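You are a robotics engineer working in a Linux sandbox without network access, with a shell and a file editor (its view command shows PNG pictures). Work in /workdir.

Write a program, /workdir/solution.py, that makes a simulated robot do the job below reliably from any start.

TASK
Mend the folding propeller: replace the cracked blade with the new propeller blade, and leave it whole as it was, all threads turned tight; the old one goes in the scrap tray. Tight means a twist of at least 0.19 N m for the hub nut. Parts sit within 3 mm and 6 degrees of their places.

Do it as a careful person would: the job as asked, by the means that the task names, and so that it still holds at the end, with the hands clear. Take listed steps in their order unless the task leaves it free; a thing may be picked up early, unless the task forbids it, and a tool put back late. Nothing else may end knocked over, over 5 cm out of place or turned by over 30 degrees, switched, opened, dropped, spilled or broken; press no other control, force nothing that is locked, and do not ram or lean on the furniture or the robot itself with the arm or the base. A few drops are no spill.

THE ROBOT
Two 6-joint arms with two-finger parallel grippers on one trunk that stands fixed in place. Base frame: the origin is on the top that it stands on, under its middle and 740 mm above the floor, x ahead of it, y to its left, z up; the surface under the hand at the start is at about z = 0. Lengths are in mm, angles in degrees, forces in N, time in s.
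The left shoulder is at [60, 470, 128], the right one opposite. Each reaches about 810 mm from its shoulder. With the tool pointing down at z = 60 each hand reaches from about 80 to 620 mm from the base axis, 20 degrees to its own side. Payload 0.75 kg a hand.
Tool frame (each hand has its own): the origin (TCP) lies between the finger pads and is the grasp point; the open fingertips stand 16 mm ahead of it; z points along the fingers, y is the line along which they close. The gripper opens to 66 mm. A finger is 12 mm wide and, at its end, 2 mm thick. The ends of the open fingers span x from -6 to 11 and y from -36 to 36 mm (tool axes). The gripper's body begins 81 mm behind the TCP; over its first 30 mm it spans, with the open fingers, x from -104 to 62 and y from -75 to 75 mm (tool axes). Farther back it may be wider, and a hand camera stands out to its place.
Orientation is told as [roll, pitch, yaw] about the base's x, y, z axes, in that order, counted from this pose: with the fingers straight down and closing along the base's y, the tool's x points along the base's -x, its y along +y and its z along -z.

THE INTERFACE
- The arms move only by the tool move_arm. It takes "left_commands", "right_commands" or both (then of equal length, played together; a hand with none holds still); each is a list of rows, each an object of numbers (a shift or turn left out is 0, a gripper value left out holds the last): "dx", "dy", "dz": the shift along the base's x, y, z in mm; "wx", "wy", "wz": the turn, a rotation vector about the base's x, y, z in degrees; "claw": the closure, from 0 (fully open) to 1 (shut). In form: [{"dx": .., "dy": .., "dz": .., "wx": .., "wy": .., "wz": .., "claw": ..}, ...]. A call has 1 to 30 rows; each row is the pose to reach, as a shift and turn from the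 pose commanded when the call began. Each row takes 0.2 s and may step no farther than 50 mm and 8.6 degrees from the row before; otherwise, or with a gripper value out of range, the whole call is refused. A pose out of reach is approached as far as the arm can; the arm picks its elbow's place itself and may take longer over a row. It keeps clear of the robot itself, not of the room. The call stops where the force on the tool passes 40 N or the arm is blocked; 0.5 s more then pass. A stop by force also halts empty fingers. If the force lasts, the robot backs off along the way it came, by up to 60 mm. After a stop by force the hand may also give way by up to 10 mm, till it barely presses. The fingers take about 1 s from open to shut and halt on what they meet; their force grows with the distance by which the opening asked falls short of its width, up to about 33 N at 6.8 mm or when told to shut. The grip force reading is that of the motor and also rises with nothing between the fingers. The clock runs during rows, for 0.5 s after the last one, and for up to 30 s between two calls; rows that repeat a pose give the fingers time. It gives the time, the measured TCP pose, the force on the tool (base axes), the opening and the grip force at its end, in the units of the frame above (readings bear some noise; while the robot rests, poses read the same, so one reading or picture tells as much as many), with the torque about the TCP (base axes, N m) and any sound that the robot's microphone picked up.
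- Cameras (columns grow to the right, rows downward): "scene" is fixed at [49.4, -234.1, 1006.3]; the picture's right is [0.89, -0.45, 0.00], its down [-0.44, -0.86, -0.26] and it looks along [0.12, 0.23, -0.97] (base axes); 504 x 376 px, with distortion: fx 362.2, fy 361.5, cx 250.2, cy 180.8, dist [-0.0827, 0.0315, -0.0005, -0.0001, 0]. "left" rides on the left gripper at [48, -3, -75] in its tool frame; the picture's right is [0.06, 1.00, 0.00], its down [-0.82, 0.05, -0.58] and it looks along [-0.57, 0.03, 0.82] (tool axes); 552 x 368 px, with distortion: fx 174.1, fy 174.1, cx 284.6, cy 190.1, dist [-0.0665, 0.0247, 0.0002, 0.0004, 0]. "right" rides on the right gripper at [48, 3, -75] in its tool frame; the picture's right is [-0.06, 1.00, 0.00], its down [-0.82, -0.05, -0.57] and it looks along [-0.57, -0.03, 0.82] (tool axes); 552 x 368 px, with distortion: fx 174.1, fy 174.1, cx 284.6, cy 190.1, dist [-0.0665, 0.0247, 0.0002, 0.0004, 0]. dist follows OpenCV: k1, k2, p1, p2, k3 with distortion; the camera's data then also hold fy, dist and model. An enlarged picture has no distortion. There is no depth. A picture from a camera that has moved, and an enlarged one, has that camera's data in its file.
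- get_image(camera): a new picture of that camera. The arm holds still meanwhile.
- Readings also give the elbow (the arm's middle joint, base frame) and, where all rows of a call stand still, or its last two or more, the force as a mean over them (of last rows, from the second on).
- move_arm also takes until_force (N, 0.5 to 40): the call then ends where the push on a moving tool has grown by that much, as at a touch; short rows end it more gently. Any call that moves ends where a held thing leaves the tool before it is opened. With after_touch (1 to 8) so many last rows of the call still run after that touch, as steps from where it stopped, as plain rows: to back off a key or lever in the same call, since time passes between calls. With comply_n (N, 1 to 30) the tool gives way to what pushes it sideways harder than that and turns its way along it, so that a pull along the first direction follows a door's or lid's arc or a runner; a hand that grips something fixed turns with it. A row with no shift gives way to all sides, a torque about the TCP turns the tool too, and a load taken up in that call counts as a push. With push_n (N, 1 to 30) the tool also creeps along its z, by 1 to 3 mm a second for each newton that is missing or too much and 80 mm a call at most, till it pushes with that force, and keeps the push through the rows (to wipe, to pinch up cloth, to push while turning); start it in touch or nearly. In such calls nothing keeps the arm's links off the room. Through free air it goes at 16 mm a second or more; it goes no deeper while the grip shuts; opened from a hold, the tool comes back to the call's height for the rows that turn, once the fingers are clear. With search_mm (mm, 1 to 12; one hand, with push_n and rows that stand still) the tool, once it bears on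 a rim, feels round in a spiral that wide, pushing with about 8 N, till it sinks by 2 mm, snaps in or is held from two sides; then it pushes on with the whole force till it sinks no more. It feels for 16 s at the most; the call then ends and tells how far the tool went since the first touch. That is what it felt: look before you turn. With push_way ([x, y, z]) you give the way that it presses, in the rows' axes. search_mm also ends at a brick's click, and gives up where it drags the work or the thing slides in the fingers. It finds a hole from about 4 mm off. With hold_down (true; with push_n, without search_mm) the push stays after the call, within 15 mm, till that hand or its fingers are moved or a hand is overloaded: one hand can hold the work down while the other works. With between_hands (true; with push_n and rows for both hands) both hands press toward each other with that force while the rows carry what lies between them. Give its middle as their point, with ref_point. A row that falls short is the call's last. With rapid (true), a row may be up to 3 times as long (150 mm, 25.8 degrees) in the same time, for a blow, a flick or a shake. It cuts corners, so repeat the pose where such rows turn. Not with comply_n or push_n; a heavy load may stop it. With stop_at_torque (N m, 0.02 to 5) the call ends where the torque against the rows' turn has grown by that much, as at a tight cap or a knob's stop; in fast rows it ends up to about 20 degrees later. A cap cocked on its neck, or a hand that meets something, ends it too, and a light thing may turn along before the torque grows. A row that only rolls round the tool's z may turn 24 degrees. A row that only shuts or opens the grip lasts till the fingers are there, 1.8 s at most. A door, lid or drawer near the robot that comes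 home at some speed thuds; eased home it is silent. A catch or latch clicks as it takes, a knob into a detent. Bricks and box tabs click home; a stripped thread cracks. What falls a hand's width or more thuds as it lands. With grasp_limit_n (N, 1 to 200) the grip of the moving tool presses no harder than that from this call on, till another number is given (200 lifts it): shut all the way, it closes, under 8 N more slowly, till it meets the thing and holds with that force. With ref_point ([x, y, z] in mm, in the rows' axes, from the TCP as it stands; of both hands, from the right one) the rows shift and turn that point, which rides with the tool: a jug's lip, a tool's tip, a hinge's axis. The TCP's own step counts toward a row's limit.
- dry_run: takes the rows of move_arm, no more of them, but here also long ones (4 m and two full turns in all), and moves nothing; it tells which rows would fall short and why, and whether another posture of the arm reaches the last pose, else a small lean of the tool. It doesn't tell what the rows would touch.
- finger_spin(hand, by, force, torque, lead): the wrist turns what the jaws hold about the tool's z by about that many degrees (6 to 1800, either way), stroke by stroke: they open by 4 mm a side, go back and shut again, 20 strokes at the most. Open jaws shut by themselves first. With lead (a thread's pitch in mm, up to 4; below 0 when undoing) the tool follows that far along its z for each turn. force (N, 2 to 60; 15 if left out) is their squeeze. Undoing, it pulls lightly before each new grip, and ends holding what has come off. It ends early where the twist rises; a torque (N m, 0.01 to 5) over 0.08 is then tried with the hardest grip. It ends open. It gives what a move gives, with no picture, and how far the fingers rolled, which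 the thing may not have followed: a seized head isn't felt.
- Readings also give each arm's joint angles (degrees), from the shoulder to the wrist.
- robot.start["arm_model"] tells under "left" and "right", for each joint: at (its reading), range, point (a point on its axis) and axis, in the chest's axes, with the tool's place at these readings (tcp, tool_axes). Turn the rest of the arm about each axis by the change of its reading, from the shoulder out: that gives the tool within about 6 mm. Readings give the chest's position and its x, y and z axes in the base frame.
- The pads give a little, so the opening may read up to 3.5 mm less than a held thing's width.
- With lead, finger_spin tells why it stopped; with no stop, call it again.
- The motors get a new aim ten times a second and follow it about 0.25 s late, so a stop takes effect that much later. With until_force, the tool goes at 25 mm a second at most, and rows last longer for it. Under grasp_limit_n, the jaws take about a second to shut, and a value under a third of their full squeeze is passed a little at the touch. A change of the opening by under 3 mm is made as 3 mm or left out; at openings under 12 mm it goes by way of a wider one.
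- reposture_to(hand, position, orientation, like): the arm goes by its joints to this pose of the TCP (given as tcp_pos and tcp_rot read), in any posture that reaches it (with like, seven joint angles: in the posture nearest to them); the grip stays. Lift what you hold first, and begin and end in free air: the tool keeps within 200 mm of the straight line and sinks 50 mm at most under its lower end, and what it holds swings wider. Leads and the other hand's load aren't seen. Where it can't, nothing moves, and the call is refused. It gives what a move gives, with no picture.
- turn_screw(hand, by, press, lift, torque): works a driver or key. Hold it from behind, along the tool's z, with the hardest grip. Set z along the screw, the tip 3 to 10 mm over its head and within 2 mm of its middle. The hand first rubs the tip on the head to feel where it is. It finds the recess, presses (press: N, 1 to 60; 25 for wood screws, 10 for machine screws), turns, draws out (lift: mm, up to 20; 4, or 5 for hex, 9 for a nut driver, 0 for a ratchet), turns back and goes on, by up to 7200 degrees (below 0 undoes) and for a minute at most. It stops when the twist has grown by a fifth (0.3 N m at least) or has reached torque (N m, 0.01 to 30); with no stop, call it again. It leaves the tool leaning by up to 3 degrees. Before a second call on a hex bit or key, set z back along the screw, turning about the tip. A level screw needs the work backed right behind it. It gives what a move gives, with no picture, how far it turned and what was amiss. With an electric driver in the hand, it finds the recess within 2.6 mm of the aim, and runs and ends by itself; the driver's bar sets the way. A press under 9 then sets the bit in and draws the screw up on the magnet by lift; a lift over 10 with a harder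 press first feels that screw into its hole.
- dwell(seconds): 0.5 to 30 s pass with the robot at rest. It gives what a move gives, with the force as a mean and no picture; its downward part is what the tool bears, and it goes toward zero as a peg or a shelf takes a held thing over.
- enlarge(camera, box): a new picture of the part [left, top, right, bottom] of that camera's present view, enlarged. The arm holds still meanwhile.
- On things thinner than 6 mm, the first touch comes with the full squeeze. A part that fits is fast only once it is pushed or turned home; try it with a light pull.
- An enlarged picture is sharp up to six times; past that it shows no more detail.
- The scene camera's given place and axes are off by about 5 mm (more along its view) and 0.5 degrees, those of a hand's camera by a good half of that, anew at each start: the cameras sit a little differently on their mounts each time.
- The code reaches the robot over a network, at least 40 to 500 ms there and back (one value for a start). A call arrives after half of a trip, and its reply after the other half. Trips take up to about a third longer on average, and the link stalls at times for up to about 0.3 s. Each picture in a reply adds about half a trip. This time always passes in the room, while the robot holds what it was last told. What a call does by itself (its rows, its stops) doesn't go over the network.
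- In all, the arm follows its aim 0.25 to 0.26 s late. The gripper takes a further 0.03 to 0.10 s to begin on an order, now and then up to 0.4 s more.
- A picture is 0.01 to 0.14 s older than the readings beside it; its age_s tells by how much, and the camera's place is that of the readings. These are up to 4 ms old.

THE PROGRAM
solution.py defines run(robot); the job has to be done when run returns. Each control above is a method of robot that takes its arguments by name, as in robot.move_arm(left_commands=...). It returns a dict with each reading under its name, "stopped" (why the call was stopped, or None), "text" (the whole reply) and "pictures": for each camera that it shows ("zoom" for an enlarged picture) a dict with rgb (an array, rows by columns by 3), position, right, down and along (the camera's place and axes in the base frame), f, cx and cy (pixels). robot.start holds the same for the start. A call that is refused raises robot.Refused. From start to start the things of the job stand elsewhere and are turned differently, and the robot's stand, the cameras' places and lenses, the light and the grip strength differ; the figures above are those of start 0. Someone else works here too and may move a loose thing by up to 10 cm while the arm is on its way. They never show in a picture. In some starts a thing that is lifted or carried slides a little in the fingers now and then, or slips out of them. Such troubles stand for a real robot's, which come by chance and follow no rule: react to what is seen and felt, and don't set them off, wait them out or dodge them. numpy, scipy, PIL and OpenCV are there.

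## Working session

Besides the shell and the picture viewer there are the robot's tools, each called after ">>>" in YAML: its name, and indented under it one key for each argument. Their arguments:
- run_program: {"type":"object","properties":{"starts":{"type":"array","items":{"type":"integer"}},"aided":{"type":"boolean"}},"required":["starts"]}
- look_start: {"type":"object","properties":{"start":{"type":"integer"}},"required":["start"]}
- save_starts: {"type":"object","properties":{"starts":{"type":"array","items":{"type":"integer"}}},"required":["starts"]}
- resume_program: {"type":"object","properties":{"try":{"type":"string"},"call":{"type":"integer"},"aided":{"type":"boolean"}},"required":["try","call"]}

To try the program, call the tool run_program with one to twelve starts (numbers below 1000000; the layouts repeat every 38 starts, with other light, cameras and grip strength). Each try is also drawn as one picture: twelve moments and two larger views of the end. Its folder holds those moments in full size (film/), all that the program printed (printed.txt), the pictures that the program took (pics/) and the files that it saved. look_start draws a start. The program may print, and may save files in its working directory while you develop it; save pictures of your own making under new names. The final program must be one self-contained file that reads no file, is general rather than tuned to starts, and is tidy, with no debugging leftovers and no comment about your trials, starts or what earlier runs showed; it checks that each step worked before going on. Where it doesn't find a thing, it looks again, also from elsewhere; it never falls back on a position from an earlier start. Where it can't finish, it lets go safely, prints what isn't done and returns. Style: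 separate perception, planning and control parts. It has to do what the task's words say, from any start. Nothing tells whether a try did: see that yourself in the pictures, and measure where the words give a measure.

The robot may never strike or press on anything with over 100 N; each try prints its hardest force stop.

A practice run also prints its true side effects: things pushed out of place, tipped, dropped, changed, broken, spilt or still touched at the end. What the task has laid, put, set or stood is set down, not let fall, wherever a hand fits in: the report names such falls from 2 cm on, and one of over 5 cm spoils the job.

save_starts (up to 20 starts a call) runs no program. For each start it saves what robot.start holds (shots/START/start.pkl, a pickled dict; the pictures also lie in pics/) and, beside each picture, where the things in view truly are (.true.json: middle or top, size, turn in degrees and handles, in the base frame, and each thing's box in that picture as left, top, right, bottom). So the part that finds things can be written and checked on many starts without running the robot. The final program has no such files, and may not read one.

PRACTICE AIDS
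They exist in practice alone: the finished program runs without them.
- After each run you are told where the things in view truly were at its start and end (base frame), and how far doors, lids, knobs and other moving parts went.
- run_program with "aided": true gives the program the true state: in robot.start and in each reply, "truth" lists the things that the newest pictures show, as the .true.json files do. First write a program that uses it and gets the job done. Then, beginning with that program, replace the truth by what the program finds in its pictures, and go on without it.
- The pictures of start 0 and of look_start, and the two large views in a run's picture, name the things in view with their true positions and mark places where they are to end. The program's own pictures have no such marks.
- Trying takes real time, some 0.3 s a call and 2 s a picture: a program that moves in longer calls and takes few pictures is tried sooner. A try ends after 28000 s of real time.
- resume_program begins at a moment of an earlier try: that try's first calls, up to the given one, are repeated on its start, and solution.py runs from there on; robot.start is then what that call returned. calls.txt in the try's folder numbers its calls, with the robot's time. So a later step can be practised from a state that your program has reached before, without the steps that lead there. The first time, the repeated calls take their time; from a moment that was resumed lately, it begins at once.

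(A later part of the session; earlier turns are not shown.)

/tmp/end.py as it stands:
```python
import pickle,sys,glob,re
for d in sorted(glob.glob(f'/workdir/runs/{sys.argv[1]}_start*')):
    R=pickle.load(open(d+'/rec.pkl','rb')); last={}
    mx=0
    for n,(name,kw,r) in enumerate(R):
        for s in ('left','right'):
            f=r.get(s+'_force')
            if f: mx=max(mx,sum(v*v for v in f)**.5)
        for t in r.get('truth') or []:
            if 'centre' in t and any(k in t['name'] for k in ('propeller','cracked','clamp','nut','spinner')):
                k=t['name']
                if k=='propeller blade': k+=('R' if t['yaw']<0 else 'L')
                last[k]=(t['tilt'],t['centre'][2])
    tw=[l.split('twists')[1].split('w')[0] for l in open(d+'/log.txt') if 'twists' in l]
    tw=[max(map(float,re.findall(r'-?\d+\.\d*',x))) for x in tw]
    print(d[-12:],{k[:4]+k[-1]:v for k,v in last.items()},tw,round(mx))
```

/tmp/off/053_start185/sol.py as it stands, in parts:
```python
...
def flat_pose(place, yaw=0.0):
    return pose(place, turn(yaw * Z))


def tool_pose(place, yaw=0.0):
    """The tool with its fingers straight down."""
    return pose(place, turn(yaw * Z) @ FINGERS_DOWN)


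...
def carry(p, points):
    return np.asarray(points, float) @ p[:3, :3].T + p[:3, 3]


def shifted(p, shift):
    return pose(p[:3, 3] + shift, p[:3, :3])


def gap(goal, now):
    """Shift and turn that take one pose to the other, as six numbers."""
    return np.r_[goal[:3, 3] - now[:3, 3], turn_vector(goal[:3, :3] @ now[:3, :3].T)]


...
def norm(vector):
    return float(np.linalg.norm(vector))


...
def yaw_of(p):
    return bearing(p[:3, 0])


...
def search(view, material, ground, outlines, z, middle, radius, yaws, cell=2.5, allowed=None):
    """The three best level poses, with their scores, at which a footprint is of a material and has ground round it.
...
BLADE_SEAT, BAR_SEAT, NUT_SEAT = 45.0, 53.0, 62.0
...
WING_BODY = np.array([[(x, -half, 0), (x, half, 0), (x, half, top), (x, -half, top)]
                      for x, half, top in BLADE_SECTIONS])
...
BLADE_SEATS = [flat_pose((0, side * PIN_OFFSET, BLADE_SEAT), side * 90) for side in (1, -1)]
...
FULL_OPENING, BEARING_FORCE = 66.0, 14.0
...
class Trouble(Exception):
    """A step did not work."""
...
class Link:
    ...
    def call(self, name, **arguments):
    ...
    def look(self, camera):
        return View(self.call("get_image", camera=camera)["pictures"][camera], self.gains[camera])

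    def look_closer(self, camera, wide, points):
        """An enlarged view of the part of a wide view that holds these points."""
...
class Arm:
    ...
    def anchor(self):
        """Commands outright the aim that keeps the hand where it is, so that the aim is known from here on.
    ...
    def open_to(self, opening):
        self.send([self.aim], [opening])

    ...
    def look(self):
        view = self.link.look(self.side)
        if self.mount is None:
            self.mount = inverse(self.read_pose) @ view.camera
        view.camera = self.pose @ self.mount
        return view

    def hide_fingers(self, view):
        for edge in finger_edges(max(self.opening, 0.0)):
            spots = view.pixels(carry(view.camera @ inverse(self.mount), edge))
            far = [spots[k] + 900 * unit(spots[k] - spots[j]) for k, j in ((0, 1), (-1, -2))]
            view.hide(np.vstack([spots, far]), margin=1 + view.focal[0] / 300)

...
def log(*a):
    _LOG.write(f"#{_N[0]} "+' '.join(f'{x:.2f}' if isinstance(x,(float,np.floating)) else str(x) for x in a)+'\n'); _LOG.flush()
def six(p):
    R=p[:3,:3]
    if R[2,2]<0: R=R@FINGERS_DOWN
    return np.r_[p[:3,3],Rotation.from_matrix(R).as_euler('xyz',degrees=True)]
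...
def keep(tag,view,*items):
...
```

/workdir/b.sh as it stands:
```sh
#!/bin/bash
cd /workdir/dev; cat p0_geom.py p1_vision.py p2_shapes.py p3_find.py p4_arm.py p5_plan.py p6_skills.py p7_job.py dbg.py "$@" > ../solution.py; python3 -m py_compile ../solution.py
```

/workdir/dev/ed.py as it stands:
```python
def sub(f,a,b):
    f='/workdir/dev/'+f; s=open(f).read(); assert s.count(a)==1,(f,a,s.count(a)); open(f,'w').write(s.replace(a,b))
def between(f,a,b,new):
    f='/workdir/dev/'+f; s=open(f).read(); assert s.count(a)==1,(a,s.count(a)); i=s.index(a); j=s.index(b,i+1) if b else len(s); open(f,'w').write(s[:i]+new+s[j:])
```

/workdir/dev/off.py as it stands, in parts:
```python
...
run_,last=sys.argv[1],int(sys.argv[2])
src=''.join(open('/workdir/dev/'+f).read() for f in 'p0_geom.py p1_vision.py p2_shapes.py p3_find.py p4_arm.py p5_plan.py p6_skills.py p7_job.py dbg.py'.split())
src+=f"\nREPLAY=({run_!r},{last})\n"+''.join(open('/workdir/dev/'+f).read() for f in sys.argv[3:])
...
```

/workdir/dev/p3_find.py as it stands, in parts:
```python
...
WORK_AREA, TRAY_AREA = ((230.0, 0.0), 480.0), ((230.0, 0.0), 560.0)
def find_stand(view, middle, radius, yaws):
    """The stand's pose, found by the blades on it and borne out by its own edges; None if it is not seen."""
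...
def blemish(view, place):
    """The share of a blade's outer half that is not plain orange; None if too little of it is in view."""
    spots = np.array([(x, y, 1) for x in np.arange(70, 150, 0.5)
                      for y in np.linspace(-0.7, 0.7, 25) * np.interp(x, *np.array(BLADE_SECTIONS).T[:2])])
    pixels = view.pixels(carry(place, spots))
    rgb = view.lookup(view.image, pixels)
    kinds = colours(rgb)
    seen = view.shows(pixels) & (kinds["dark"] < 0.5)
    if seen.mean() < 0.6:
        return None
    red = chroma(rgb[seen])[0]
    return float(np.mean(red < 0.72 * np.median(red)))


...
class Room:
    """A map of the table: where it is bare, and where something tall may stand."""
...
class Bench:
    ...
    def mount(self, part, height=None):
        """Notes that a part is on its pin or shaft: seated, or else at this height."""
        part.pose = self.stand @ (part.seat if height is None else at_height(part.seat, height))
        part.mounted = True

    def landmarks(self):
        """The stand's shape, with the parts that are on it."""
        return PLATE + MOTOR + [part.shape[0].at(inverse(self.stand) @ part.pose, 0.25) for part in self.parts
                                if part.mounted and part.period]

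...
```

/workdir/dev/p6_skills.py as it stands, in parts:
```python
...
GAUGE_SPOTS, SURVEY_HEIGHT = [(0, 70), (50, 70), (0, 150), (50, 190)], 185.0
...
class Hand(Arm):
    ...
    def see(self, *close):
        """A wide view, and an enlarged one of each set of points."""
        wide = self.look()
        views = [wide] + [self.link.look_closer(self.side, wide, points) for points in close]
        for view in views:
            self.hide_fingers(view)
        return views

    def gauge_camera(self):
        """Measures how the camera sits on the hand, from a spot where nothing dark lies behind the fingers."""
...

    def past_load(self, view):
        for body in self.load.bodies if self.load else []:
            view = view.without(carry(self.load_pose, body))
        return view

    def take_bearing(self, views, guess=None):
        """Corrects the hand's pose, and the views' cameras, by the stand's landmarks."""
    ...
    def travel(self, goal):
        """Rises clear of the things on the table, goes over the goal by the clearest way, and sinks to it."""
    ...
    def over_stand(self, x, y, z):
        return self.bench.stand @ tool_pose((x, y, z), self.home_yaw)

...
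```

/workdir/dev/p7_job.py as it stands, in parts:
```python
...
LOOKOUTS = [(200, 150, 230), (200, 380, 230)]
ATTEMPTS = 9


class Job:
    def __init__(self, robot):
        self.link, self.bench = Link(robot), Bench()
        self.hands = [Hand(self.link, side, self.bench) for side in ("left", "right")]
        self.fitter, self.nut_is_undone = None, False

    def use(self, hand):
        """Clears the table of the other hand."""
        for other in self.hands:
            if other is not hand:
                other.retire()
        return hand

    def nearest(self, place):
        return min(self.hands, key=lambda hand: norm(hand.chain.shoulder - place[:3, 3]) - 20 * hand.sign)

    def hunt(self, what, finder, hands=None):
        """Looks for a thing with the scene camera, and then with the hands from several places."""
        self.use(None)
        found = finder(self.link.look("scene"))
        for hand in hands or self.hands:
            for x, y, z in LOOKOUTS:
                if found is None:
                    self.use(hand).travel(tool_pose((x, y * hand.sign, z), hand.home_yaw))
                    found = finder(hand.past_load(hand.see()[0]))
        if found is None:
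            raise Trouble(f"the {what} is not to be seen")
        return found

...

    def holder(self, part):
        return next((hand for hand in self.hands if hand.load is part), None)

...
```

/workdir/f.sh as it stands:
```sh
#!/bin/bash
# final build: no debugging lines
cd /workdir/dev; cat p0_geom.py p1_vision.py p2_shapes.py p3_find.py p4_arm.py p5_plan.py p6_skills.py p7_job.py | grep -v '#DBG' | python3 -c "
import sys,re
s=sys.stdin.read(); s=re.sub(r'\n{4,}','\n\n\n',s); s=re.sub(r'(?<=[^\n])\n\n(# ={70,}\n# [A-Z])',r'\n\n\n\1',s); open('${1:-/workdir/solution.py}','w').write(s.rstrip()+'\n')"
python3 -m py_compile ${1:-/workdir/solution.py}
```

```bash
cd /workdir; python3 /tmp/end.py 055 | cut -c1-220; for r in 205 210; do echo == $r; grep -E "spinner" runs/055_start$r/log.txt | grep -E "grip|parking|truth|close|shut" | cut -c1-190; done; echo; grep -n -B14 -A16 "TROUBLE" runs/055_start214/log.txt | grep -v "truth [pbcsfl]" | cut -c1-190
```

```text
055_start205 {'propL': (0, 49.0), 'clamr': (0, 57.0), 'spinr': (0, 85.0), 'crace': (0, 8.0), 'hub t': (0, 69.0), 'propR': (0, 49.0)} [0.09, 0.36] 24
055_start206 {'propL': (0, 49.0), 'clamr': (0, 57.0), 'spinr': (0, 85.0), 'crace': (0, 8.0), 'hub t': (0, 69.0), 'propR': (0, 49.0)} [0.09, 0.11, 0.15, 0.36] 27
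055_start207 {'propL': (0, 49.0), 'clamr': (0, 57.0), 'spinr': (0, 85.0), 'crace': (0, 8.0), 'hub t': (0, 69.0), 'propR': (0, 49.0)} [0.13, 0.34] 22
055_start208 {'propL': (0, 49.0), 'clamr': (0, 57.0), 'spinr': (0, 85.0), 'crace': (0, 8.0), 'hub t': (0, 69.0), 'propR': (0, 49.0)} [0.12, 0.36, 0.37] 34
055_start209 {'propL': (0, 49.0), 'clamr': (0, 57.0), 'spinr': (0, 85.0), 'crace': (0, 8.0), 'hub t': (0, 69.0), 'propR': (0, 49.0)} [0.1, 0.43] 32
055_start210 {'propL': (0, 49.0), 'clamr': (0, 57.0), 'spinr': (0, 85.0), 'crace': (0, 8.0), 'hub t': (0, 69.0), 'propR': (0, 49.0)} [0.13, 0.44] 28
055_start211 {'propL': (0, 49.0), 'clamr': (0, 57.0), 'spinr': (0, 85.0), 'crace': (0, 8.0), 'hub t': (0, 69.0), 'propR': (0, 49.0)} [0.09, 0.35] 23
055_start212 {'propR': (0, 49.0), 'propL': (0, 49.0), 'clamr': (0, 57.0), 'spinr': (0, 85.0), 'crace': (0, 8.0), 'hub t': (0, 69.0)} [0.15, 0.38] 32
055_start213 {'propL': (0, 49.0), 'clamr': (0, 57.0), 'spinr': (0, 85.0), 'crace': (0, 8.0), 'hub t': (0, 69.0), 'propR': (0, 49.0)} [0.11, 0.37] 23
055_start214 {'propL': (0, 49.0), 'clamr': (0, 57.0), 'spinr': (0, 85.0), 'crace': (0, 8.0), 'hub t': (0, 69.0), 'propR': (0, 49.0)} [0.14, 0.36] 24
055_start215 {'propL': (0, 49.0), 'clamr': (0, 57.0), 'spinr': (0, 85.0), 'crace': (0, 8.0), 'hub t': (0, 69.0), 'propR': (0, 49.0)} [0.17, 0.35] 31
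055_start216 {'propL': (0, 49.0), 'clamr': (0, 57.0), 'spinr': (0, 85.0), 'crace': (0, 8.0), 'hub t': (0, 69.0), 'propR': (0, 49.0)} [0.11, 0.12, 0.16, 0.43] 24
== 205
#26 grip spinner left [ 2.5  0.  26.   0.   0.   0. ] [212.04   1.8   62.     0.     0.   -90.53] 15.00
#38 shut on spinner left [212.08  -1.54  85.83   0.09   0.07 -90.49] F [0.5, 1.2, 0.4] T [-0.2, 0.02, 0.02] w 35.30 g 33.00 t 53.00
#41    truth spinner [215.0, 0.0, 116.0] -90.00 0
#41 parking spinner [ 90.   100.     0.     0.     0.   -90.04] [302.97 100.96] 6.91
#44    truth spinner [306.0, 98.0, 48.0] -90.00 1
#416 grip spinner left [ 2.5  0.  26.   0.   0.   0. ] [303.63  99.52  -0.45   0.38  -0.63 -90.53] 0.00
#419    truth spinner [306.0, 98.0, 23.0] -90.00 0
#423 close spinner [303.12  99.17   0.55  -0.4   -0.67 -90.53] [-0.04  0.3   0.41 -0.34  0.43 -0.  ] 0.62 217 [0.09 0.1  0.23 0.4  0.26 1.98]
#427 shut on spinner left [302.39  96.85  25.39  -0.75  -0.66 -90.69] F [-3.7, 4.7, 0.5] T [-0.38, -0.16, 0.03] w 35.30 g 33.50 t 632.70
#430    truth spinner [305.0, 97.0, 43.0] -90.00 0
#433    truth spinner [214.0, 1.0, 122.0] -79.00 1
#436    truth spinner [214.0, 0.0, 111.0] -78.00 1
#439    truth spinner [215.0, 0.0, 97.0] -78.00 0
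#448    truth spinner [216.0, 0.0, 96.0] -78.00 1
#456    truth spinner [214.0, 1.0, 96.0] -78.00 1
#464    truth spinner [215.0, 1.0, 92.0] -78.00 1
#471    truth spinner [215.0, 1.0, 94.0] -78.00 1
#474    truth spinner [215.0, 0.0, 86.0] -78.00 0
== 210
#26 grip spinner left [ 2.5  0.  26.   0.   0.   0. ] [187.84  81.3   62.     0.     0.   -88.47] 15.00
#38 shut on spinner left [187.32  78.46  88.54   0.42  -0.14 -88.58] F [1.1, -3.4, 0.8] T [0.39, 0.06, -0.02] w 35.00 g 33.00 t 55.60
#41    truth spinner [215.0, 50.0, 119.0] -90.00 0
#41 parking spinner [ 90.     0.     0.     0.     0.   -89.89] [277.8  83.7] 4.84
#44    truth spinner [310.0, 60.0, 38.0] -90.00 0
#401 grip spinner left [ 2.5  0.  26.   0.   0.   0. ] [278.4   82.15   6.22   0.06  -0.28 -88.47] 0.00
#404    truth spinner [320.0, -9.0, 23.0] -91.00 0
#404 grip spinner left [ 2.5  0.  26.   0.   0.   0. ] [ 290.41   15.11    1.98    0.46   -0.41 -133.47] 6.41
#407    truth spinner [320.0, -9.0, 23.0] -91.00 0
#411 close spinner [ 292.69    8.36    7.98    0.5     0.06 -133.47] [-0.38 -0.76  0.98  0.22 -0.4   0.  ] 0.89 325 [0.06 0.05 0.15 0.2  0.2  1.47]
#420 shut on spinner left [ 291.91    5.69   35.63    0.84   -0.15 -133.5 ] F [0.0, -1.4, 1.0] T [0.22, 0.15, 0.03] w 34.70 g 33.10 t 652.50
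#423    truth spinner [321.0, -8.0, 38.0] -91.00 1
#426    truth spinner [215.0, 53.0, 121.0] -46.00 1
#429    truth spinner [216.0, 50.0, 110.0] -47.00 1
#432    truth spinner [214.0, 51.0, 97.0] -47.00 1
#441    truth spinner [215.0, 51.0, 93.0] -47.00 0
#449    truth spinner [215.0, 50.0, 93.0] -47.00 1
#452    truth spinner [215.0, 50.0, 86.0] -47.00 1

236-#289 bearing [-0.54  0.48 -0.14 -0.08  0.17 -0.04] 0.80 413 [0.04 0.15 0.14 0.16 0.09 0.06]
237-#289 slid left [216.64  46.28  99.96   4.18  -4.91 -90.32] F [6.9, -20.5, 1.1] T [0.28, 0.21, 0.01] w 23.20 g 33.20 t 432.30
238-#289    miss [ 0.27  0.35  5.24  0.69 -0.71  0.02]
239-#290 pressed left [216.5   45.67  73.09   5.36  -4.71 -90.31] F [2.7, -9.4, 16.1] T [0.41, 0.45, 0.11] w 23.20 g 33.10 t 437.10
240-#290    miss [ 0.01  0.9  -0.91  0.5   0.47 -0.08]
241-#295 bearing [ 0.1  -0.14  0.26  0.09 -0.11  0.03] 0.81 685 [0.04 0.11 0.1  0.14 0.07 0.04]
242-#295 seat clamp bar (53.0,) [-0.1  -0.08 52.74  0.88  0.08  0.  ] 0.84 301
243-#295 ===== start the hub nut 441.10
244-#295 grip hub nut left [ 1.   0.  19.5  0.   0.   0. ] [127.74 144.73  -0.05   0.16  -0.48 -89.9 ] 0.00
245-#298 find hub nut [0.92, 0.49, 0.48]
246-#298    fit [126.62 145.09   0.69   0.21   0.12  -0.  ] 0.24 0.99 181
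247-#298    truth hub nut [124.0, 149.0, 8.0] -122.00 0
248-#302 close hub nut [126.62 145.09   0.69  -0.12   0.21 -89.9 ] [0. 0. 0. 0. 0. 0.] 0.00 0 [4.  4.  3.  1.5 1.5 4. ]
249:#302 TROUBLE the hub nut is not where it was 450.40
253-#302    truth hub nut [93.0, 100.0, 8.0] -124.00 0
261-#310 find hub nut [0.97, 0.55, 0.52]
262-#310    fit [94.26 96.08  0.13  0.36  0.09  0.  ] 0.37 1.00 183
263-#310    truth hub nut [93.0, 100.0, 8.0] -124.00 0
264-#310 grip hub nut left [ 1.   0.  19.5  0.   0.   0. ] [ 94.26  96.08   0.13  -0.09   0.36 -89.9 ] 0.00
265-#313 find hub nut [0.92, 0.48, 0.48]
```

```bash
cd /workdir; head -14 runs/055_start210/log.txt | cut -c1-200; cat > /tmp/st.py <<'E'
import re,glob,pickle,numpy as np
out=[]
for f in sorted(glob.glob('runs/05[2-9]_start*/log.txt')):
    L=open(f).read()
    m=re.search(r'find stand \[[^\]]*\] \[([^\]]*)\] ([\d.]+) (\d+)',L)
    t=re.search(r'truth spinner \[([^\]]*)\]',L)
    p=np.array(m.group(1).split(),float); q=np.array(eval(t.group(1)))
    out.append((np.hypot(*(p[:2]-q[:2])),f.split('/')[1],(p[:2]-q[:2]).round(1),p[2:].round(1),m.group(2),m.group(3)))
out.sort(key=lambda o:-o[0])
for o in out[:12]: print(o)
print(np.percentile([o[0] for o in out],[50,75,90]))
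E
python3 /tmp/st.py
```

```text
#0 ===== look the propeller over 0.00
#11 find stand [0.59, 0.36, 0.28] [187.84  81.3    0.88   1.15   0.11   1.53] 0.54 424
#14 mount [-2.04 -1.17 -1.72 -0.18 -0.25  0.05] 1.00 323
#16 find stand [0.7, 0.25, 0.05] [205.12  55.31   4.8    1.69   1.78   0.94] 0.79 588
#16 bearing [-22.85  31.04  -4.38  -1.66  -1.92   0.62] 0.67 635 [0.08 0.13 0.3  0.15 0.17 0.05]
#16 bearing [-0.03  0.02  0.05 -0.02 -0.01 -0.  ] 0.67 635 [0.09 0.13 0.3  0.15 0.17 0.05]
#17 blemish 0 0.00
#18 blemish 1 0.09
#22 mount [-1.62  0.92 -2.58  0.09 -0.3   0.03] 0.97 312
#24 find stand [0.66, 0.28, 0.0] [235.55  48.79   0.41   0.97  -5.22  -0.26] 0.79 620
#24 bearing [-33.38  34.67   1.64  -1.08   5.4    1.74] 0.68 676 [0.12 0.27 0.36 0.17 0.18 0.05]
#24 bearing [ 0.05  0.01  0.   -0.    0.02 -0.  ] 0.68 677 [0.1  0.27 0.36 0.17 0.18 0.05]
#25 blemish 0 0.00
#26 blemish 1 0.09
(np.float64(41.44098937042888), '055_start210', array([-27.2,  31.3]), array([0.9, 1.2, 0.1, 1.5]), '0.54', '424')
(np.float64(26.810745979923784), '052_start172', array([-26.2,  -5.7]), array([-1.8, -0.6, -0.4,  0.4]), '0.52', '410')
(np.float64(22.99007829477751), '055_start209', array([  9.5, -20.9]), array([ 0.8, -0.6, -0.5, -0.4]), '0.70', '543')
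(np.float64(20.526441484095574), '053_start185', array([-8.4, 18.7]), array([ 0.4,  0.1, -0.4,  0.1]), '0.62', '493')
(np.float64(20.491812999341953), '054_start185', array([-8.4, 18.7]), array([ 0.3,  0.1, -0.4,  0.1]), '0.63', '495')
(np.float64(19.262276604804526), '053_start184', array([16.6,  9.7]), array([ 2.6,  1.1, -0.1,  0.2]), '0.56', '445')
(np.float64(18.793512178408804), '054_start203', array([-2.7, 18.6]), array([ 1.8, -0.3, -0.4, -0.3]), '0.73', '574')
(np.float64(18.312239076639433), '053_start191', array([11.3, 14.4]), array([ 6.3,  1.1, -0.5,  0.9]), '0.48', '380')
(np.float64(16.155311819955696), '054_start196', array([-13.2,   9.3]), array([ 5.9,  0.6, -0.4, -0.2]), '0.76', '597')
(np.float64(15.533657006642065), '053_start186', array([ -1.3, -15.5]), array([-1.8,  0.1,  0.4, -0.5]), '0.50', '393')
(np.float64(14.71265101876613), '052_start173', array([ 0.6, 14.7]), array([-1. , -0.1, -0.5,  0.1]), '0.68', '527')
(np.float64(14.576436464376325), '053_start193', array([-11.3,   9.2]), array([ 1.5, -0.2, -0.5, -0.4]), '0.66', '511')
[ 8.15453987 14.30446148 19.63113752]
```

```bash
cd /workdir; cat > /tmp/st.py <<'E'
import re,glob,pickle,numpy as np
out={}
for f in sorted(glob.glob('runs/0[3-5][0-9]_start*/log.txt')):
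    L=open(f).read()
    ms=re.findall(r'find stand \[[^\]]*\] \[([^\]]*)\] ([\d.]+) (\d+)',L)
    t=re.search(r'truth spinner \[([^\]]*)\]',L)
    if len(ms)!=3 or not t: continue
    q=np.array(eval(t.group(1)))
    out[f.split('start')[1]]=[np.r_[np.array(m[0].split(),float)[:2]-q[:2],np.array(m[0].split(),float)[[2,5]]] for m in ms]
E=np.array(list(out.values())); print(E.shape)
print('mean',E.mean(0).round(1)); print('std',E.std(0).round(1))
for w in [(1,0,0),(.5,.25,.25),(1/3,1/3,1/3),(.4,.3,.3),(.6,.2,.2),(0,.5,.5),(0,0,1)]:
    e=np.linalg.norm(np.einsum('k,nkd->nd',np.array(w,float),E[...,:2]),axis=1); print(np.round(w,2),np.percentile(e,[50,75,90,99,100]).round(1))
for k in (1,2):
    e=np.linalg.norm(E[:,k,:2]-E[:,0,:2],axis=1); print(np.percentile(e,[50,75,90,99,100]).round(1))
    e=np.linalg.norm(E[:,k,:2]-np.einsum('k,nkd->nd',np.array([.4,.3,.3]),E[...,:2]),axis=1); print(np.percentile(e,[50,75,90,99,100]).round(1))
E
python3 /tmp/st.py
```

```text
(185, 3, 4)
mean [[-0.3  1.4  1.6  0.1]
 [-3.5  2.1  1.7 -0.9]
 [ 1.1  1.1  0.3 -0.4]]
std [[ 6.5  7.7  2.3  0.4]
 [ 8.4 10.3  3.8  2.4]
 [11.3  8.5  3.6  2.2]]
[1 0 0] [ 7.4 12.  14.9 23.6 41.4]
[0.5  0.25 0.25] [ 5.6  7.9 10.7 14.3 19.9]
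[0.33 0.33 0.33] [ 5.7  8.7 11.  14.2 14.6]
[0.4 0.3 0.3] [ 5.4  8.  10.6 14.1 15.7]
[0.6 0.2 0.2] [ 5.4  8.  10.6 14.5 24.2]
[0.  0.5 0.5] [ 7.7 12.2 14.9 17.5 19.1]
[0 0 1] [11.4 15.6 20.5 32.6 34. ]
[14.  19.3 26.1 39.2 40.9]
[ 9.4 13.  16.6 24.8 27.6]
[14.4 20.4 26.5 41.9 57.7]
[10.2 13.5 17.3 26.8 31.9]
```

```bash
cd /workdir/dev; python3 - <<'E'
from ed import *
between('p7_job.py','''    def hunt(self''','''    def holder(self''','''    def scene(self):
        """A view from the fixed camera, with the hands out of the way."""
        self.use(None)
        view = self.link.look("scene")
        view.camera = shifted(view.camera, self.scene_shift)
        return view

    def hunt(self, what, finder, hands=None):
        """Looks for a thing with the scene camera, and then with the hands from several places."""
        found = finder(self.scene())
        for hand in hands or self.hands:
            for x, y, z in LOOKOUTS:
                if found is None:
                    self.use(hand).travel(tool_pose((x, y * hand.sign, z), hand.home_yaw))
                    found = finder(hand.past_load(hand.see()[0]))
        if found is None:
            raise Trouble(f"the {what} is not to be seen")
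        return found

    def meet_stand(self, hand, earlier):
        """Gives a hand's first view of the stand, and sets the hand right by it.

        The cameras differ on the stand's place: it is put at the mean of this view and the earlier ones."""
        bench = self.bench
        self.use(hand).gauge_camera()
        hand.travel(hand.over_stand(0, 70 * hand.sign, SURVEY_HEIGHT))
        view = hand.see()[0]
        seen = find_stand(view, bench.stand[:3, 3], 90, yaw_of(bench.stand) + np.arange(-10, 11, 2.0))
        seen = bench.stand if seen is None else seen
        shift = gap(seen, bench.stand)[:3] / (len(earlier) + 1)
        self.scene_shift = self.scene_shift + shift
        for other in earlier:
            other.camera = shifted(other.camera, shift)
        bench.set_stand(shifted(bench.stand, shift))
        hand.take_bearing([view], seen)
        hand.take_bearing([view])
        return view

    def survey(self):
        """Finds the stand, tells the cracked blade from the good one, and maps the table."""
        bench, seats = self.bench, BLADE_SEATS
        for hand in self.hands:
            hand.anchor()
            hand.open_to(FULL_OPENING)
        self.use(None)
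        self.link.call("dwell", seconds=0.5)
        for hand in self.hands:
            hand.look()
        bench.stand = self.hunt("stand", lambda view: find_stand(view, *WORK_AREA, np.arange(-88, 90, 4.0)))
        bench.good.seat, bench.cracked.seat = seats
        self.fitter = self.nearest(bench.stand)
        for part, z in ((bench.bar, BAR_SEAT), (bench.nut, NUT_SEAT), (bench.spinner, NUT_SEAT)):
            part.seat = flat_pose((0, 0, z), self.fitter.home_yaw)
        views, marks = [self.scene()], np.zeros(2)
        keep('scene', views[0])  #DBG
        for hand in sorted(self.hands, key=lambda hand: hand is self.fitter):
            views.append(self.meet_stand(hand, views))
            marks += [hand.blemish_at(bench.stand @ seat, views[-1]) for seat in seats]
        bad = int(np.argmax(marks))
        bench.good.seat, bench.cracked.seat, bench.new.seat = seats[1 - bad], seats[bad], seats[bad]
        bench.set_stand(bench.stand)
        log('stand', six(bench.stand), self.scene_shift, 'marks', marks)  #DBG
        columns = [(np.zeros(3), 42.0, 3.0)] + [(hand.chain.shoulder, 55.0, 40.0) for hand in self.hands]
        bench.room = Room(views, bench.stand, columns)
        cv2.imwrite('room.png', np.hstack([bench.room.bare * 3, bench.room.depth * 3]).clip(0, 255).astype(np.uint8))  #DBG

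''')
sub('p7_job.py','''        self.fitter, self.nut_is_undone = None, False
''','''        self.fitter, self.nut_is_undone, self.scene_shift = None, False, np.zeros(3)
''')
sub('p3_find.py','''    def landmarks(self):''','''    def set_stand(self, place):
        """Notes where the stand is, with the propeller as it was found on it."""
        self.stand = place
        for part in (self.good, self.cracked, self.bar, self.nut, self.spinner):
            self.mount(part)

    def landmarks(self):''')
sub('p6_skills.py','''    def past_load(self, view):''','''    def blemish_at(self, place, wide):
        """How blemished the blade at this pose in a wide view is, by an enlarged one."""
        close = self.link.look_closer(self.side, wide, carry(place, WING_BODY[4:].reshape(-1, 3)))
        self.hide_fingers(close)
        log('blemish', blemish(close, place)); keep('wing', close, ([], place))  #DBG
        return blemish(close, place)

    def past_load(self, view):''')
sub('p3_find.py','''    """The share of a blade's outer half that is not plain orange; None if too little of it is in view."""''','''    """The share of a blade's outer half that is not plain orange; 0 if too little of it is in view."""''')
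sub('p3_find.py','''    if seen.mean() < 0.6:
        return None''','''    if seen.mean() < 0.6:
        return 0.0''')
E
cd /workdir; cat > /tmp/bl.py <<'E'
import re,glob,numpy as np
rows=[]
for f in sorted(glob.glob('runs/0[4-5][0-9]_start*/log.txt')):
    L=open(f).read()
    m=re.findall(r'blemish (\d) (\S+)',L)[:4]
    if len(m)==4: rows.append((f.split('/')[1],[x[1] for x in m]))
import collections
v=np.array([[np.nan if x=='None' else float(x) for x in r[1]] for r in rows]); print(v.shape, np.isnan(v).sum(0), np.nanmin(v,0), np.nanmax(v,0))
s=np.nan_to_num(v); d=s[:,1]+s[:,3]-s[:,0]-s[:,2]; print(np.sort(d)[:10])
E
python3 /tmp/bl.py
```

```text
(132, 4) [3 1 1 0] [0.   0.09 0.   0.08] [0.   0.32 0.   0.39]
[0.08 0.18 0.18 0.19 0.19 0.19 0.2  0.21 0.21 0.21]
```

```bash
cd /workdir/dev; python3 - <<'E'
from ed import *
sub('p7_job.py','''        bad = int(np.argmax(marks))
''','''        if np.ptp(marks) < PLAIN_CRACK:
            raise Trouble("neither blade is plainly the cracked one")
        bad = int(np.argmax(marks))
''')
sub('p7_job.py','''ATTEMPTS = 9
''','''PLAIN_CRACK, ATTEMPTS = 0.03, 9
''')
E
cd ..; ./b.sh; ./f.sh /tmp/final.py; python3 -m pyflakes /tmp/final.py 2>&1 | head; awk 'length>120' /tmp/final.py; python3 -c "import ast;ast.parse(open('/workdir/solution.py').read())"
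```

```text
python3.13: No module named pyflakes
```

>>> run_program:
  starts: [210,172,217,218,219,220,221,222,223,224,225,226]
  aided: true

```text
start 210: the program ran to its end; ended at 664 s after 429 calls; force stops 0; side effects: none; picture: runs/056_start210/film.png
truly, at the start (base frame, mm): propeller blade middle [187.0, 342.0, 28.0], turned 17.0 degrees; propeller blade middle [215.0, 153.0, 49.0], turned 90.0 degrees; clamp bar middle [215.0, 50.0, 57.0], turned -90.0 degrees; spinner middle [215.0, 50.0, 85.0], turned -90.0 degrees; cracked blade middle [215.0, -53.0, 49.0], turned -90.0 degrees; scrap tray top [219.0, -286.0, 4.0], turned -105.0 degrees; leaflet middle [468.0, 44.0, 133.0], turned -104.0 degrees; parts bin middle [550.0, 390.0, 30.0], turned -90.0 degrees; blade rest middle [185.0, 342.0, 12.0], turned -73.0 degrees; scrap tray middle [219.0, -286.0, 14.0], turned -105.0 degrees; parts bin middle [550.0, 560.0, 30.0], turned -90.0 degrees; field case middle [570.0, -380.0, 38.0], turned -90.0 degrees; copper link middle [-20.0, -150.0, 8.0], turned -90.0 degrees
truly, at the end (base frame, mm): propeller blade middle [215.0, -53.0, 49.0], turned -90.0 degrees; propeller blade middle [215.0, 153.0, 49.0], turned 90.0 degrees; clamp bar middle [216.0, 50.0, 57.0], turned -90.0 degrees; spinner middle [215.0, 50.0, 85.0], turned -91.0 degrees; cracked blade middle [216.0, -286.0, 8.0], turned -15.0 degrees; scrap tray top [219.0, -286.0, 4.0], turned -105.0 degrees; scrap tray middle [219.0, -286.0, 14.0], turned -105.0 degrees; blade rest middle [185.0, 342.0, 12.0], turned -73.0 degrees; parts bin middle [550.0, 390.0, 30.0], turned -90.0 degrees; parts bin middle [550.0, 560.0, 30.0], turned -90.0 degrees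; field case middle [570.0, -380.0, 38.0], turned -90.0 degrees
The propeller is mended.

start 172: the program ran to its end; ended at 553 s after 430 calls; force stops 0; side effects: none; picture: runs/056_start172/film.png
truly, at the start (base frame, mm): propeller blade middle [187.0, 342.0, 28.0], turned 17.0 degrees; propeller blade middle [215.0, 153.0, 49.0], turned 90.0 degrees; clamp bar middle [215.0, 50.0, 57.0], turned -90.0 degrees; spinner middle [215.0, 50.0, 85.0], turned -90.0 degrees; cracked blade middle [215.0, -53.0, 49.0], turned -90.0 degrees; scrap tray top [219.0, -286.0, 4.0], turned -105.0 degrees; leaflet middle [468.0, 44.0, 133.0], turned -104.0 degrees; scrap tray middle [219.0, -286.0, 14.0], turned -105.0 degrees; blade rest middle [185.0, 342.0, 12.0], turned -73.0 degrees; parts bin middle [550.0, 390.0, 30.0], turned -90.0 degrees; field case middle [570.0, -380.0, 38.0], turned -90.0 degrees; copper link middle [-20.0, -150.0, 8.0], turned -90.0 degrees
truly, at the end (base frame, mm): propeller blade middle [215.0, -53.0, 49.0], turned -90.0 degrees; propeller blade middle [215.0, 153.0, 49.0], turned 90.0 degrees; clamp bar middle [215.0, 50.0, 57.0], turned -90.0 degrees; spinner middle [215.0, 50.0, 85.0], turned -91.0 degrees; cracked blade middle [222.0, -283.0, 8.0], turned -15.0 degrees; scrap tray top [219.0, -286.0, 4.0], turned -105.0 degrees; blade rest middle [185.0, 342.0, 12.0], turned -73.0 degrees; parts bin middle [550.0, 390.0, 30.0], turned -90.0 degrees; parts bin middle [550.0, 560.0, 30.0], turned -90.0 degrees; scrap tray middle [219.0, -286.0, 14.0], turned -105.0 degrees; field case middle [570.0, -380.0, 38.0], turned -90.0 degrees
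The propeller is mended.

start 217: the program ran to its end; ended at 650 s after 491 calls; force stops 0; side effects: none; picture: runs/056_start217/film.png
truly, at the start (base frame, mm): propeller blade middle [277.0, 382.0, 28.0], turned 5.0 degrees; propeller blade middle [215.0, 153.0, 49.0], turned 90.0 degrees; clamp bar middle [215.0, 50.0, 57.0], turned -90.0 degrees; spinner middle [215.0, 50.0, 85.0], turned -90.0 degrees; cracked blade middle [215.0, -53.0, 49.0], turned -90.0 degrees; scrap tray top [305.0, -270.0, 4.0], turned -82.0 degrees; leaflet middle [431.0, 50.0, 133.0], turned -102.0 degrees; blade rest middle [275.0, 382.0, 12.0], turned -85.0 degrees; scrap tray middle [305.0, -270.0, 14.0], turned -82.0 degrees; parts bin middle [550.0, 390.0, 30.0], turned -90.0 degrees; field case middle [570.0, -380.0, 38.0], turned -90.0 degrees
truly, at the end (base frame, mm): propeller blade middle [215.0, -53.0, 49.0], turned -90.0 degrees; propeller blade middle [215.0, 153.0, 49.0], turned 90.0 degrees; clamp bar middle [215.0, 50.0, 57.0], turned -91.0 degrees; spinner middle [215.0, 50.0, 85.0], turned -73.0 degrees; cracked blade middle [311.0, -262.0, 8.0], turned 8.0 degrees; scrap tray top [305.0, -270.0, 4.0], turned -82.0 degrees; blade rest middle [275.0, 382.0, 12.0], turned -85.0 degrees; scrap tray middle [305.0, -270.0, 14.0], turned -82.0 degrees; field case middle [570.0, -380.0, 38.0], turned -90.0 degrees; parts bin middle [550.0, 560.0, 30.0], turned -90.0 degrees; parts bin middle [550.0, 390.0, 30.0], turned -90.0 degrees
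Could not fit the clamp bar: the clamp bar is not where it was.
The propeller is mended.

start 218: the program ran to its end; ended at 570 s after 450 calls; force stops 0; side effects: none; picture: runs/056_start218/film.png
truly, at the start (base frame, mm): propeller blade middle [263.0, 398.0, 28.0], turned -18.0 degrees; propeller blade middle [215.0, 203.0, 49.0], turned 90.0 degrees; clamp bar middle [215.0, 100.0, 57.0], turned -90.0 degrees; spinner middle [215.0, 100.0, 85.0], turned -90.0 degrees; cracked blade middle [215.0, -3.0, 49.0], turned -90.0 degrees; scrap tray top [195.0, -254.0, 4.0], turned -64.0 degrees; field case middle [570.0, -330.0, 38.0], turned -90.0 degrees; blade rest middle [261.0, 399.0, 12.0], turned -108.0 degrees; leaflet middle [403.0, 84.0, 133.0], turned -85.0 degrees; parts bin middle [550.0, 440.0, 30.0], turned -90.0 degrees; scrap tray middle [195.0, -254.0, 14.0], turned -64.0 degrees; parts bin middle [550.0, 610.0, 30.0], turned -90.0 degrees
truly, at the end (base frame, mm): propeller blade middle [215.0, -3.0, 49.0], turned -90.0 degrees; propeller blade middle [215.0, 203.0, 49.0], turned 90.0 degrees; clamp bar middle [215.0, 100.0, 57.0], turned -90.0 degrees; spinner middle [215.0, 100.0, 85.0], turned -89.0 degrees; cracked blade middle [194.0, -247.0, 8.0], turned -154.0 degrees; scrap tray top [195.0, -254.0, 4.0], turned -64.0 degrees; blade rest middle [261.0, 399.0, 12.0], turned -108.0 degrees; parts bin middle [550.0, 440.0, 30.0], turned -90.0 degrees; field case middle [570.0, -330.0, 38.0], turned -90.0 degrees; parts bin middle [550.0, 610.0, 30.0], turned -90.0 degrees; scrap tray middle [195.0, -254.0, 14.0], turned -64.0 degrees; leaflet middle [403.0, 84.0, 133.0], turned -85.0 degrees
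The propeller is mended.

start 219: the program ran to its end; ended at 605 s after 441 calls; force stops 0; side effects: none; picture: runs/056_start219/film.png
truly, at the start (base frame, mm): propeller blade middle [146.0, 313.0, 28.0], turned 16.0 degrees; propeller blade middle [165.0, 153.0, 49.0], turned 90.0 degrees; clamp bar middle [165.0, 50.0, 57.0], turned -90.0 degrees; spinner middle [165.0, 50.0, 85.0], turned -90.0 degrees; cracked blade middle [165.0, -53.0, 49.0], turned -90.0 degrees; scrap tray top [245.0, -279.0, 4.0], turned -115.0 degrees; leaflet middle [514.0, 61.0, 133.0], turned -79.0 degrees; parts bin middle [500.0, 390.0, 30.0], turned -90.0 degrees; scrap tray middle [245.0, -279.0, 14.0], turned -115.0 degrees; blade rest middle [145.0, 313.0, 12.0], turned -74.0 degrees; field case middle [520.0, -380.0, 38.0], turned -90.0 degrees; parts bin middle [500.0, 560.0, 30.0], turned -90.0 degrees
truly, at the end (base frame, mm): propeller blade middle [165.0, -53.0, 49.0], turned -90.0 degrees; propeller blade middle [165.0, 153.0, 49.0], turned 90.0 degrees; clamp bar middle [165.0, 50.0, 57.0], turned -90.0 degrees; spinner middle [165.0, 50.0, 85.0], turned -90.0 degrees; cracked blade middle [246.0, -277.0, 8.0], turned -25.0 degrees; scrap tray top [245.0, -279.0, 4.0], turned -115.0 degrees; field case middle [520.0, -380.0, 38.0], turned -90.0 degrees; parts bin middle [500.0, 560.0, 30.0], turned -90.0 degrees; scrap tray middle [245.0, -279.0, 14.0], turned -115.0 degrees; blade rest middle [145.0, 313.0, 12.0], turned -74.0 degrees
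The propeller is mended.

start 220: the program ran to its end; ended at 613 s after 495 calls; force stops 0; side effects: none; picture: runs/056_start220/film.png
truly, at the start (base frame, mm): propeller blade middle [134.0, 251.0, 28.0], turned -5.0 degrees; propeller blade middle [165.0, 103.0, 49.0], turned 90.0 degrees; clamp bar middle [165.0, 0.0, 57.0], turned -90.0 degrees; spinner middle [165.0, 0.0, 85.0], turned -90.0 degrees; cracked blade middle [165.0, -103.0, 49.0], turned -90.0 degrees; scrap tray top [185.0, -233.0, 4.0], turned -71.0 degrees; leaflet middle [460.0, -9.0, 133.0], turned -91.0 degrees; scrap tray middle [185.0, -233.0, 14.0], turned -71.0 degrees; blade rest middle [133.0, 251.0, 12.0], turned -95.0 degrees; parts bin middle [500.0, 340.0, 30.0], turned -90.0 degrees
truly, at the end (base frame, mm): propeller blade middle [165.0, -103.0, 49.0], turned -90.0 degrees; propeller blade middle [165.0, 102.0, 49.0], turned 90.0 degrees; clamp bar middle [165.0, -1.0, 57.0], turned -91.0 degrees; spinner middle [165.0, 0.0, 85.0], turned -90.0 degrees; cracked blade middle [183.0, -231.0, 8.0], turned -161.0 degrees; scrap tray top [185.0, -233.0, 4.0], turned -71.0 degrees; field case middle [520.0, -430.0, 38.0], turned -90.0 degrees; parts bin middle [500.0, 340.0, 30.0], turned -90.0 degrees; scrap tray middle [185.0, -233.0, 14.0], turned -71.0 degrees; blade rest middle [133.0, 251.0, 12.0], turned -95.0 degrees
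The propeller is mended.

start 221: the program ran to its end; ended at 573 s after 453 calls; force stops 0; side effects: none; picture: runs/056_start221/film.png
truly, at the start (base frame, mm): propeller blade middle [300.0, 375.0, 28.0], turned -26.0 degrees; propeller blade middle [215.0, 153.0, 49.0], turned 90.0 degrees; clamp bar middle [215.0, 50.0, 57.0], turned -90.0 degrees; spinner middle [215.0, 50.0, 85.0], turned -90.0 degrees; cracked blade middle [215.0, -53.0, 49.0], turned -90.0 degrees; scrap tray top [249.0, -296.0, 4.0], turned -98.0 degrees; leaflet middle [427.0, 45.0, 133.0], turned -86.0 degrees; blade rest middle [298.0, 375.0, 12.0], turned -116.0 degrees; scrap tray middle [249.0, -296.0, 14.0], turned -98.0 degrees; parts bin middle [550.0, 390.0, 30.0], turned -90.0 degrees; field case middle [570.0, -380.0, 38.0], turned -90.0 degrees
truly, at the end (base frame, mm): propeller blade middle [215.0, -53.0, 49.0], turned -90.0 degrees; propeller blade middle [215.0, 153.0, 49.0], turned 90.0 degrees; clamp bar middle [215.0, 50.0, 57.0], turned -90.0 degrees; spinner middle [215.0, 50.0, 85.0], turned -90.0 degrees; cracked blade middle [247.0, -295.0, 8.0], turned -9.0 degrees; scrap tray top [249.0, -296.0, 4.0], turned -98.0 degrees; blade rest middle [298.0, 375.0, 12.0], turned -116.0 degrees; scrap tray middle [249.0, -296.0, 14.0], turned -98.0 degrees; field case middle [570.0, -380.0, 38.0], turned -90.0 degrees; parts bin middle [550.0, 390.0, 30.0], turned -90.0 degrees; parts bin middle [550.0, 560.0, 30.0], turned -90.0 degrees
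The propeller is mended.

start 222: the program ran to its end; ended at 697 s after 488 calls; force stops 0; side effects: none; picture: runs/056_start222/film.png
truly, at the start (base frame, mm): propeller blade middle [277.0, 405.0, 28.0], turned 14.0 degrees; propeller blade middle [215.0, 203.0, 49.0], turned 90.0 degrees; clamp bar middle [215.0, 100.0, 57.0], turned -90.0 degrees; spinner middle [215.0, 100.0, 85.0], turned -90.0 degrees; cracked blade middle [215.0, -3.0, 49.0], turned -90.0 degrees; scrap tray top [196.0, -214.0, 4.0], turned -118.0 degrees; field case middle [570.0, -330.0, 38.0], turned -90.0 degrees; blade rest middle [275.0, 405.0, 12.0], turned -76.0 degrees; leaflet middle [525.0, 127.0, 133.0], turned -92.0 degrees; scrap tray middle [196.0, -214.0, 14.0], turned -118.0 degrees; parts bin middle [550.0, 440.0, 30.0], turned -90.0 degrees
truly, at the end (base frame, mm): propeller blade middle [215.0, -2.0, 49.0], turned -90.0 degrees; propeller blade middle [215.0, 203.0, 49.0], turned 90.0 degrees; clamp bar middle [215.0, 100.0, 57.0], turned -91.0 degrees; spinner middle [215.0, 100.0, 85.0], turned -90.0 degrees; cracked blade middle [199.0, -207.0, 8.0], turned -28.0 degrees; scrap tray top [196.0, -214.0, 4.0], turned -118.0 degrees; blade rest middle [275.0, 405.0, 12.0], turned -76.0 degrees; parts bin middle [550.0, 440.0, 30.0], turned -90.0 degrees; parts bin middle [550.0, 610.0, 30.0], turned -90.0 degrees; field case middle [570.0, -330.0, 38.0], turned -90.0 degrees; scrap tray middle [196.0, -214.0, 14.0], turned -118.0 degrees; leaflet middle [525.0, 127.0, 133.0], turned -92.0 degrees
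Could not fit the clamp bar: the left arm did not get there: stopped in row 4 (left hand): the held thing left the tool; the commanded pose is now the measured one.
The propeller is mended.

start 223: the program ran to its end; ended at 782 s after 445 calls; force stops 0; side effects: none; picture: runs/056_start223/film.png
truly, at the start (base frame, mm): propeller blade middle [197.0, 270.0, 28.0], turned 34.0 degrees; propeller blade middle [215.0, 53.0, 49.0], turned 90.0 degrees; clamp bar middle [215.0, -50.0, 57.0], turned -90.0 degrees; spinner middle [215.0, -50.0, 85.0], turned -90.0 degrees; cracked blade middle [215.0, -153.0, 49.0], turned -90.0 degrees; scrap tray top [272.0, -392.0, 4.0], turned -120.0 degrees; leaflet middle [460.0, -38.0, 133.0], turned -88.0 degrees; scrap tray middle [272.0, -392.0, 14.0], turned -120.0 degrees; blade rest middle [195.0, 269.0, 12.0], turned -56.0 degrees; copper link middle [-20.0, -250.0, 8.0], turned -90.0 degrees; parts bin middle [550.0, 290.0, 30.0], turned -90.0 degrees
truly, at the end (base frame, mm): propeller blade middle [215.0, -152.0, 49.0], turned -90.0 degrees; propeller blade middle [215.0, 53.0, 49.0], turned 90.0 degrees; clamp bar middle [216.0, -50.0, 57.0], turned -90.0 degrees; hub nut middle [215.0, -50.0, 69.0], turned 170.0 degrees; spinner middle [215.0, -50.0, 85.0], turned -90.0 degrees; cracked blade middle [273.0, -392.0, 8.0], turned 150.0 degrees; scrap tray top [272.0, -392.0, 4.0], turned -120.0 degrees; scrap tray middle [272.0, -392.0, 14.0], turned -120.0 degrees; field case middle [570.0, -480.0, 38.0], turned -90.0 degrees; blade rest middle [195.0, 269.0, 12.0], turned -56.0 degrees; parts bin middle [550.0, 290.0, 30.0], turned -90.0 degrees
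The propeller is mended.

start 224: the program ran to its end; ended at 567 s after 446 calls; force stops 0; side effects: none; picture: runs/056_start224/film.png
truly, at the start (base frame, mm): propeller blade middle [241.0, 245.0, 28.0], turned -23.0 degrees; propeller blade middle [215.0, 53.0, 49.0], turned 90.0 degrees; clamp bar middle [215.0, -50.0, 57.0], turned -90.0 degrees; spinner middle [215.0, -50.0, 85.0], turned -90.0 degrees; cracked blade middle [215.0, -153.0, 49.0], turned -90.0 degrees; scrap tray top [297.0, -372.0, 4.0], turned -82.0 degrees; leaflet middle [545.0, -57.0, 133.0], turned -80.0 degrees; scrap tray middle [297.0, -372.0, 14.0], turned -82.0 degrees; blade rest middle [239.0, 245.0, 12.0], turned -113.0 degrees; parts bin middle [550.0, 290.0, 30.0], turned -90.0 degrees; field case middle [570.0, -480.0, 38.0], turned -90.0 degrees; copper link middle [-20.0, -250.0, 8.0], turned -90.0 degrees
truly, at the end (base frame, mm): propeller blade middle [215.0, -153.0, 49.0], turned -90.0 degrees; propeller blade middle [215.0, 53.0, 49.0], turned 90.0 degrees; clamp bar middle [215.0, -50.0, 57.0], turned -90.0 degrees; spinner middle [215.0, -50.0, 85.0], turned -90.0 degrees; cracked blade middle [295.0, -368.0, 8.0], turned -172.0 degrees; scrap tray top [297.0, -372.0, 4.0], turned -82.0 degrees; scrap tray middle [297.0, -372.0, 14.0], turned -82.0 degrees; field case middle [570.0, -480.0, 38.0], turned -90.0 degrees; parts bin middle [550.0, 460.0, 30.0], turned -90.0 degrees; blade rest middle [239.0, 245.0, 12.0], turned -113.0 degrees; parts bin middle [550.0, 290.0, 30.0], turned -90.0 degrees
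The propeller is mended.

start 225: the program ran to its end; ended at 606 s after 451 calls; force stops 0; side effects: none; picture: runs/056_start225/film.png
truly, at the start (base frame, mm): propeller blade middle [277.0, 416.0, 28.0], turned 8.0 degrees; propeller blade middle [215.0, 203.0, 49.0], turned 90.0 degrees; clamp bar middle [215.0, 100.0, 57.0], turned -90.0 degrees; spinner middle [215.0, 100.0, 85.0], turned -90.0 degrees; cracked blade middle [215.0, -3.0, 49.0], turned -90.0 degrees; scrap tray top [313.0, -246.0, 4.0], turned -110.0 degrees; leaflet middle [560.0, 94.0, 133.0], turned -102.0 degrees; scrap tray middle [313.0, -246.0, 14.0], turned -110.0 degrees; blade rest middle [275.0, 416.0, 12.0], turned -82.0 degrees; copper link middle [-20.0, -100.0, 8.0], turned -90.0 degrees; parts bin middle [550.0, 440.0, 30.0], turned -90.0 degrees
truly, at the end (base frame, mm): propeller blade middle [215.0, -3.0, 49.0], turned -90.0 degrees; propeller blade middle [215.0, 203.0, 49.0], turned 90.0 degrees; clamp bar middle [215.0, 100.0, 57.0], turned -90.0 degrees; spinner middle [215.0, 100.0, 85.0], turned -90.0 degrees; cracked blade middle [317.0, -240.0, 8.0], turned -21.0 degrees; scrap tray top [313.0, -246.0, 4.0], turned -110.0 degrees; blade rest middle [275.0, 416.0, 12.0], turned -82.0 degrees; parts bin middle [550.0, 440.0, 30.0], turned -90.0 degrees; scrap tray middle [313.0, -246.0, 14.0], turned -110.0 degrees; parts bin middle [550.0, 610.0, 30.0], turned -90.0 degrees; field case middle [570.0, -330.0, 38.0], turned -90.0 degrees
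The propeller is mended.

start 226: the program ran to its end; ended at 647 s after 465 calls; force stops 0; side effects: none; picture: runs/056_start226/film.png
truly, at the start (base frame, mm): propeller blade middle [279.0, 344.0, 28.0], turned -37.0 degrees; propeller blade middle [215.0, 153.0, 49.0], turned 90.0 degrees; clamp bar middle [215.0, 50.0, 57.0], turned -90.0 degrees; spinner middle [215.0, 50.0, 85.0], turned -90.0 degrees; cracked blade middle [215.0, -53.0, 49.0], turned -90.0 degrees; scrap tray top [188.0, -273.0, 4.0], turned -94.0 degrees; blade rest middle [278.0, 345.0, 12.0], turned -127.0 degrees; leaflet middle [571.0, 92.0, 133.0], turned -90.0 degrees; parts bin middle [550.0, 390.0, 30.0], turned -90.0 degrees; scrap tray middle [188.0, -273.0, 14.0], turned -94.0 degrees; copper link middle [-20.0, -150.0, 8.0], turned -90.0 degrees; parts bin middle [550.0, 560.0, 30.0], turned -90.0 degrees
truly, at the end (base frame, mm): propeller blade middle [215.0, -53.0, 49.0], turned -90.0 degrees; propeller blade middle [215.0, 153.0, 49.0], turned 90.0 degrees; clamp bar middle [215.0, 50.0, 57.0], turned -91.0 degrees; spinner middle [215.0, 50.0, 85.0], turned -75.0 degrees; cracked blade middle [186.0, -275.0, 8.0], turned 177.0 degrees; scrap tray top [188.0, -273.0, 4.0], turned -94.0 degrees; blade rest middle [278.0, 345.0, 12.0], turned -127.0 degrees; field case middle [570.0, -380.0, 38.0], turned -90.0 degrees; parts bin middle [550.0, 390.0, 30.0], turned -90.0 degrees; parts bin middle [550.0, 560.0, 30.0], turned -90.0 degrees; scrap tray middle [188.0, -273.0, 14.0], turned -94.0 degrees
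The propeller is mended.
```

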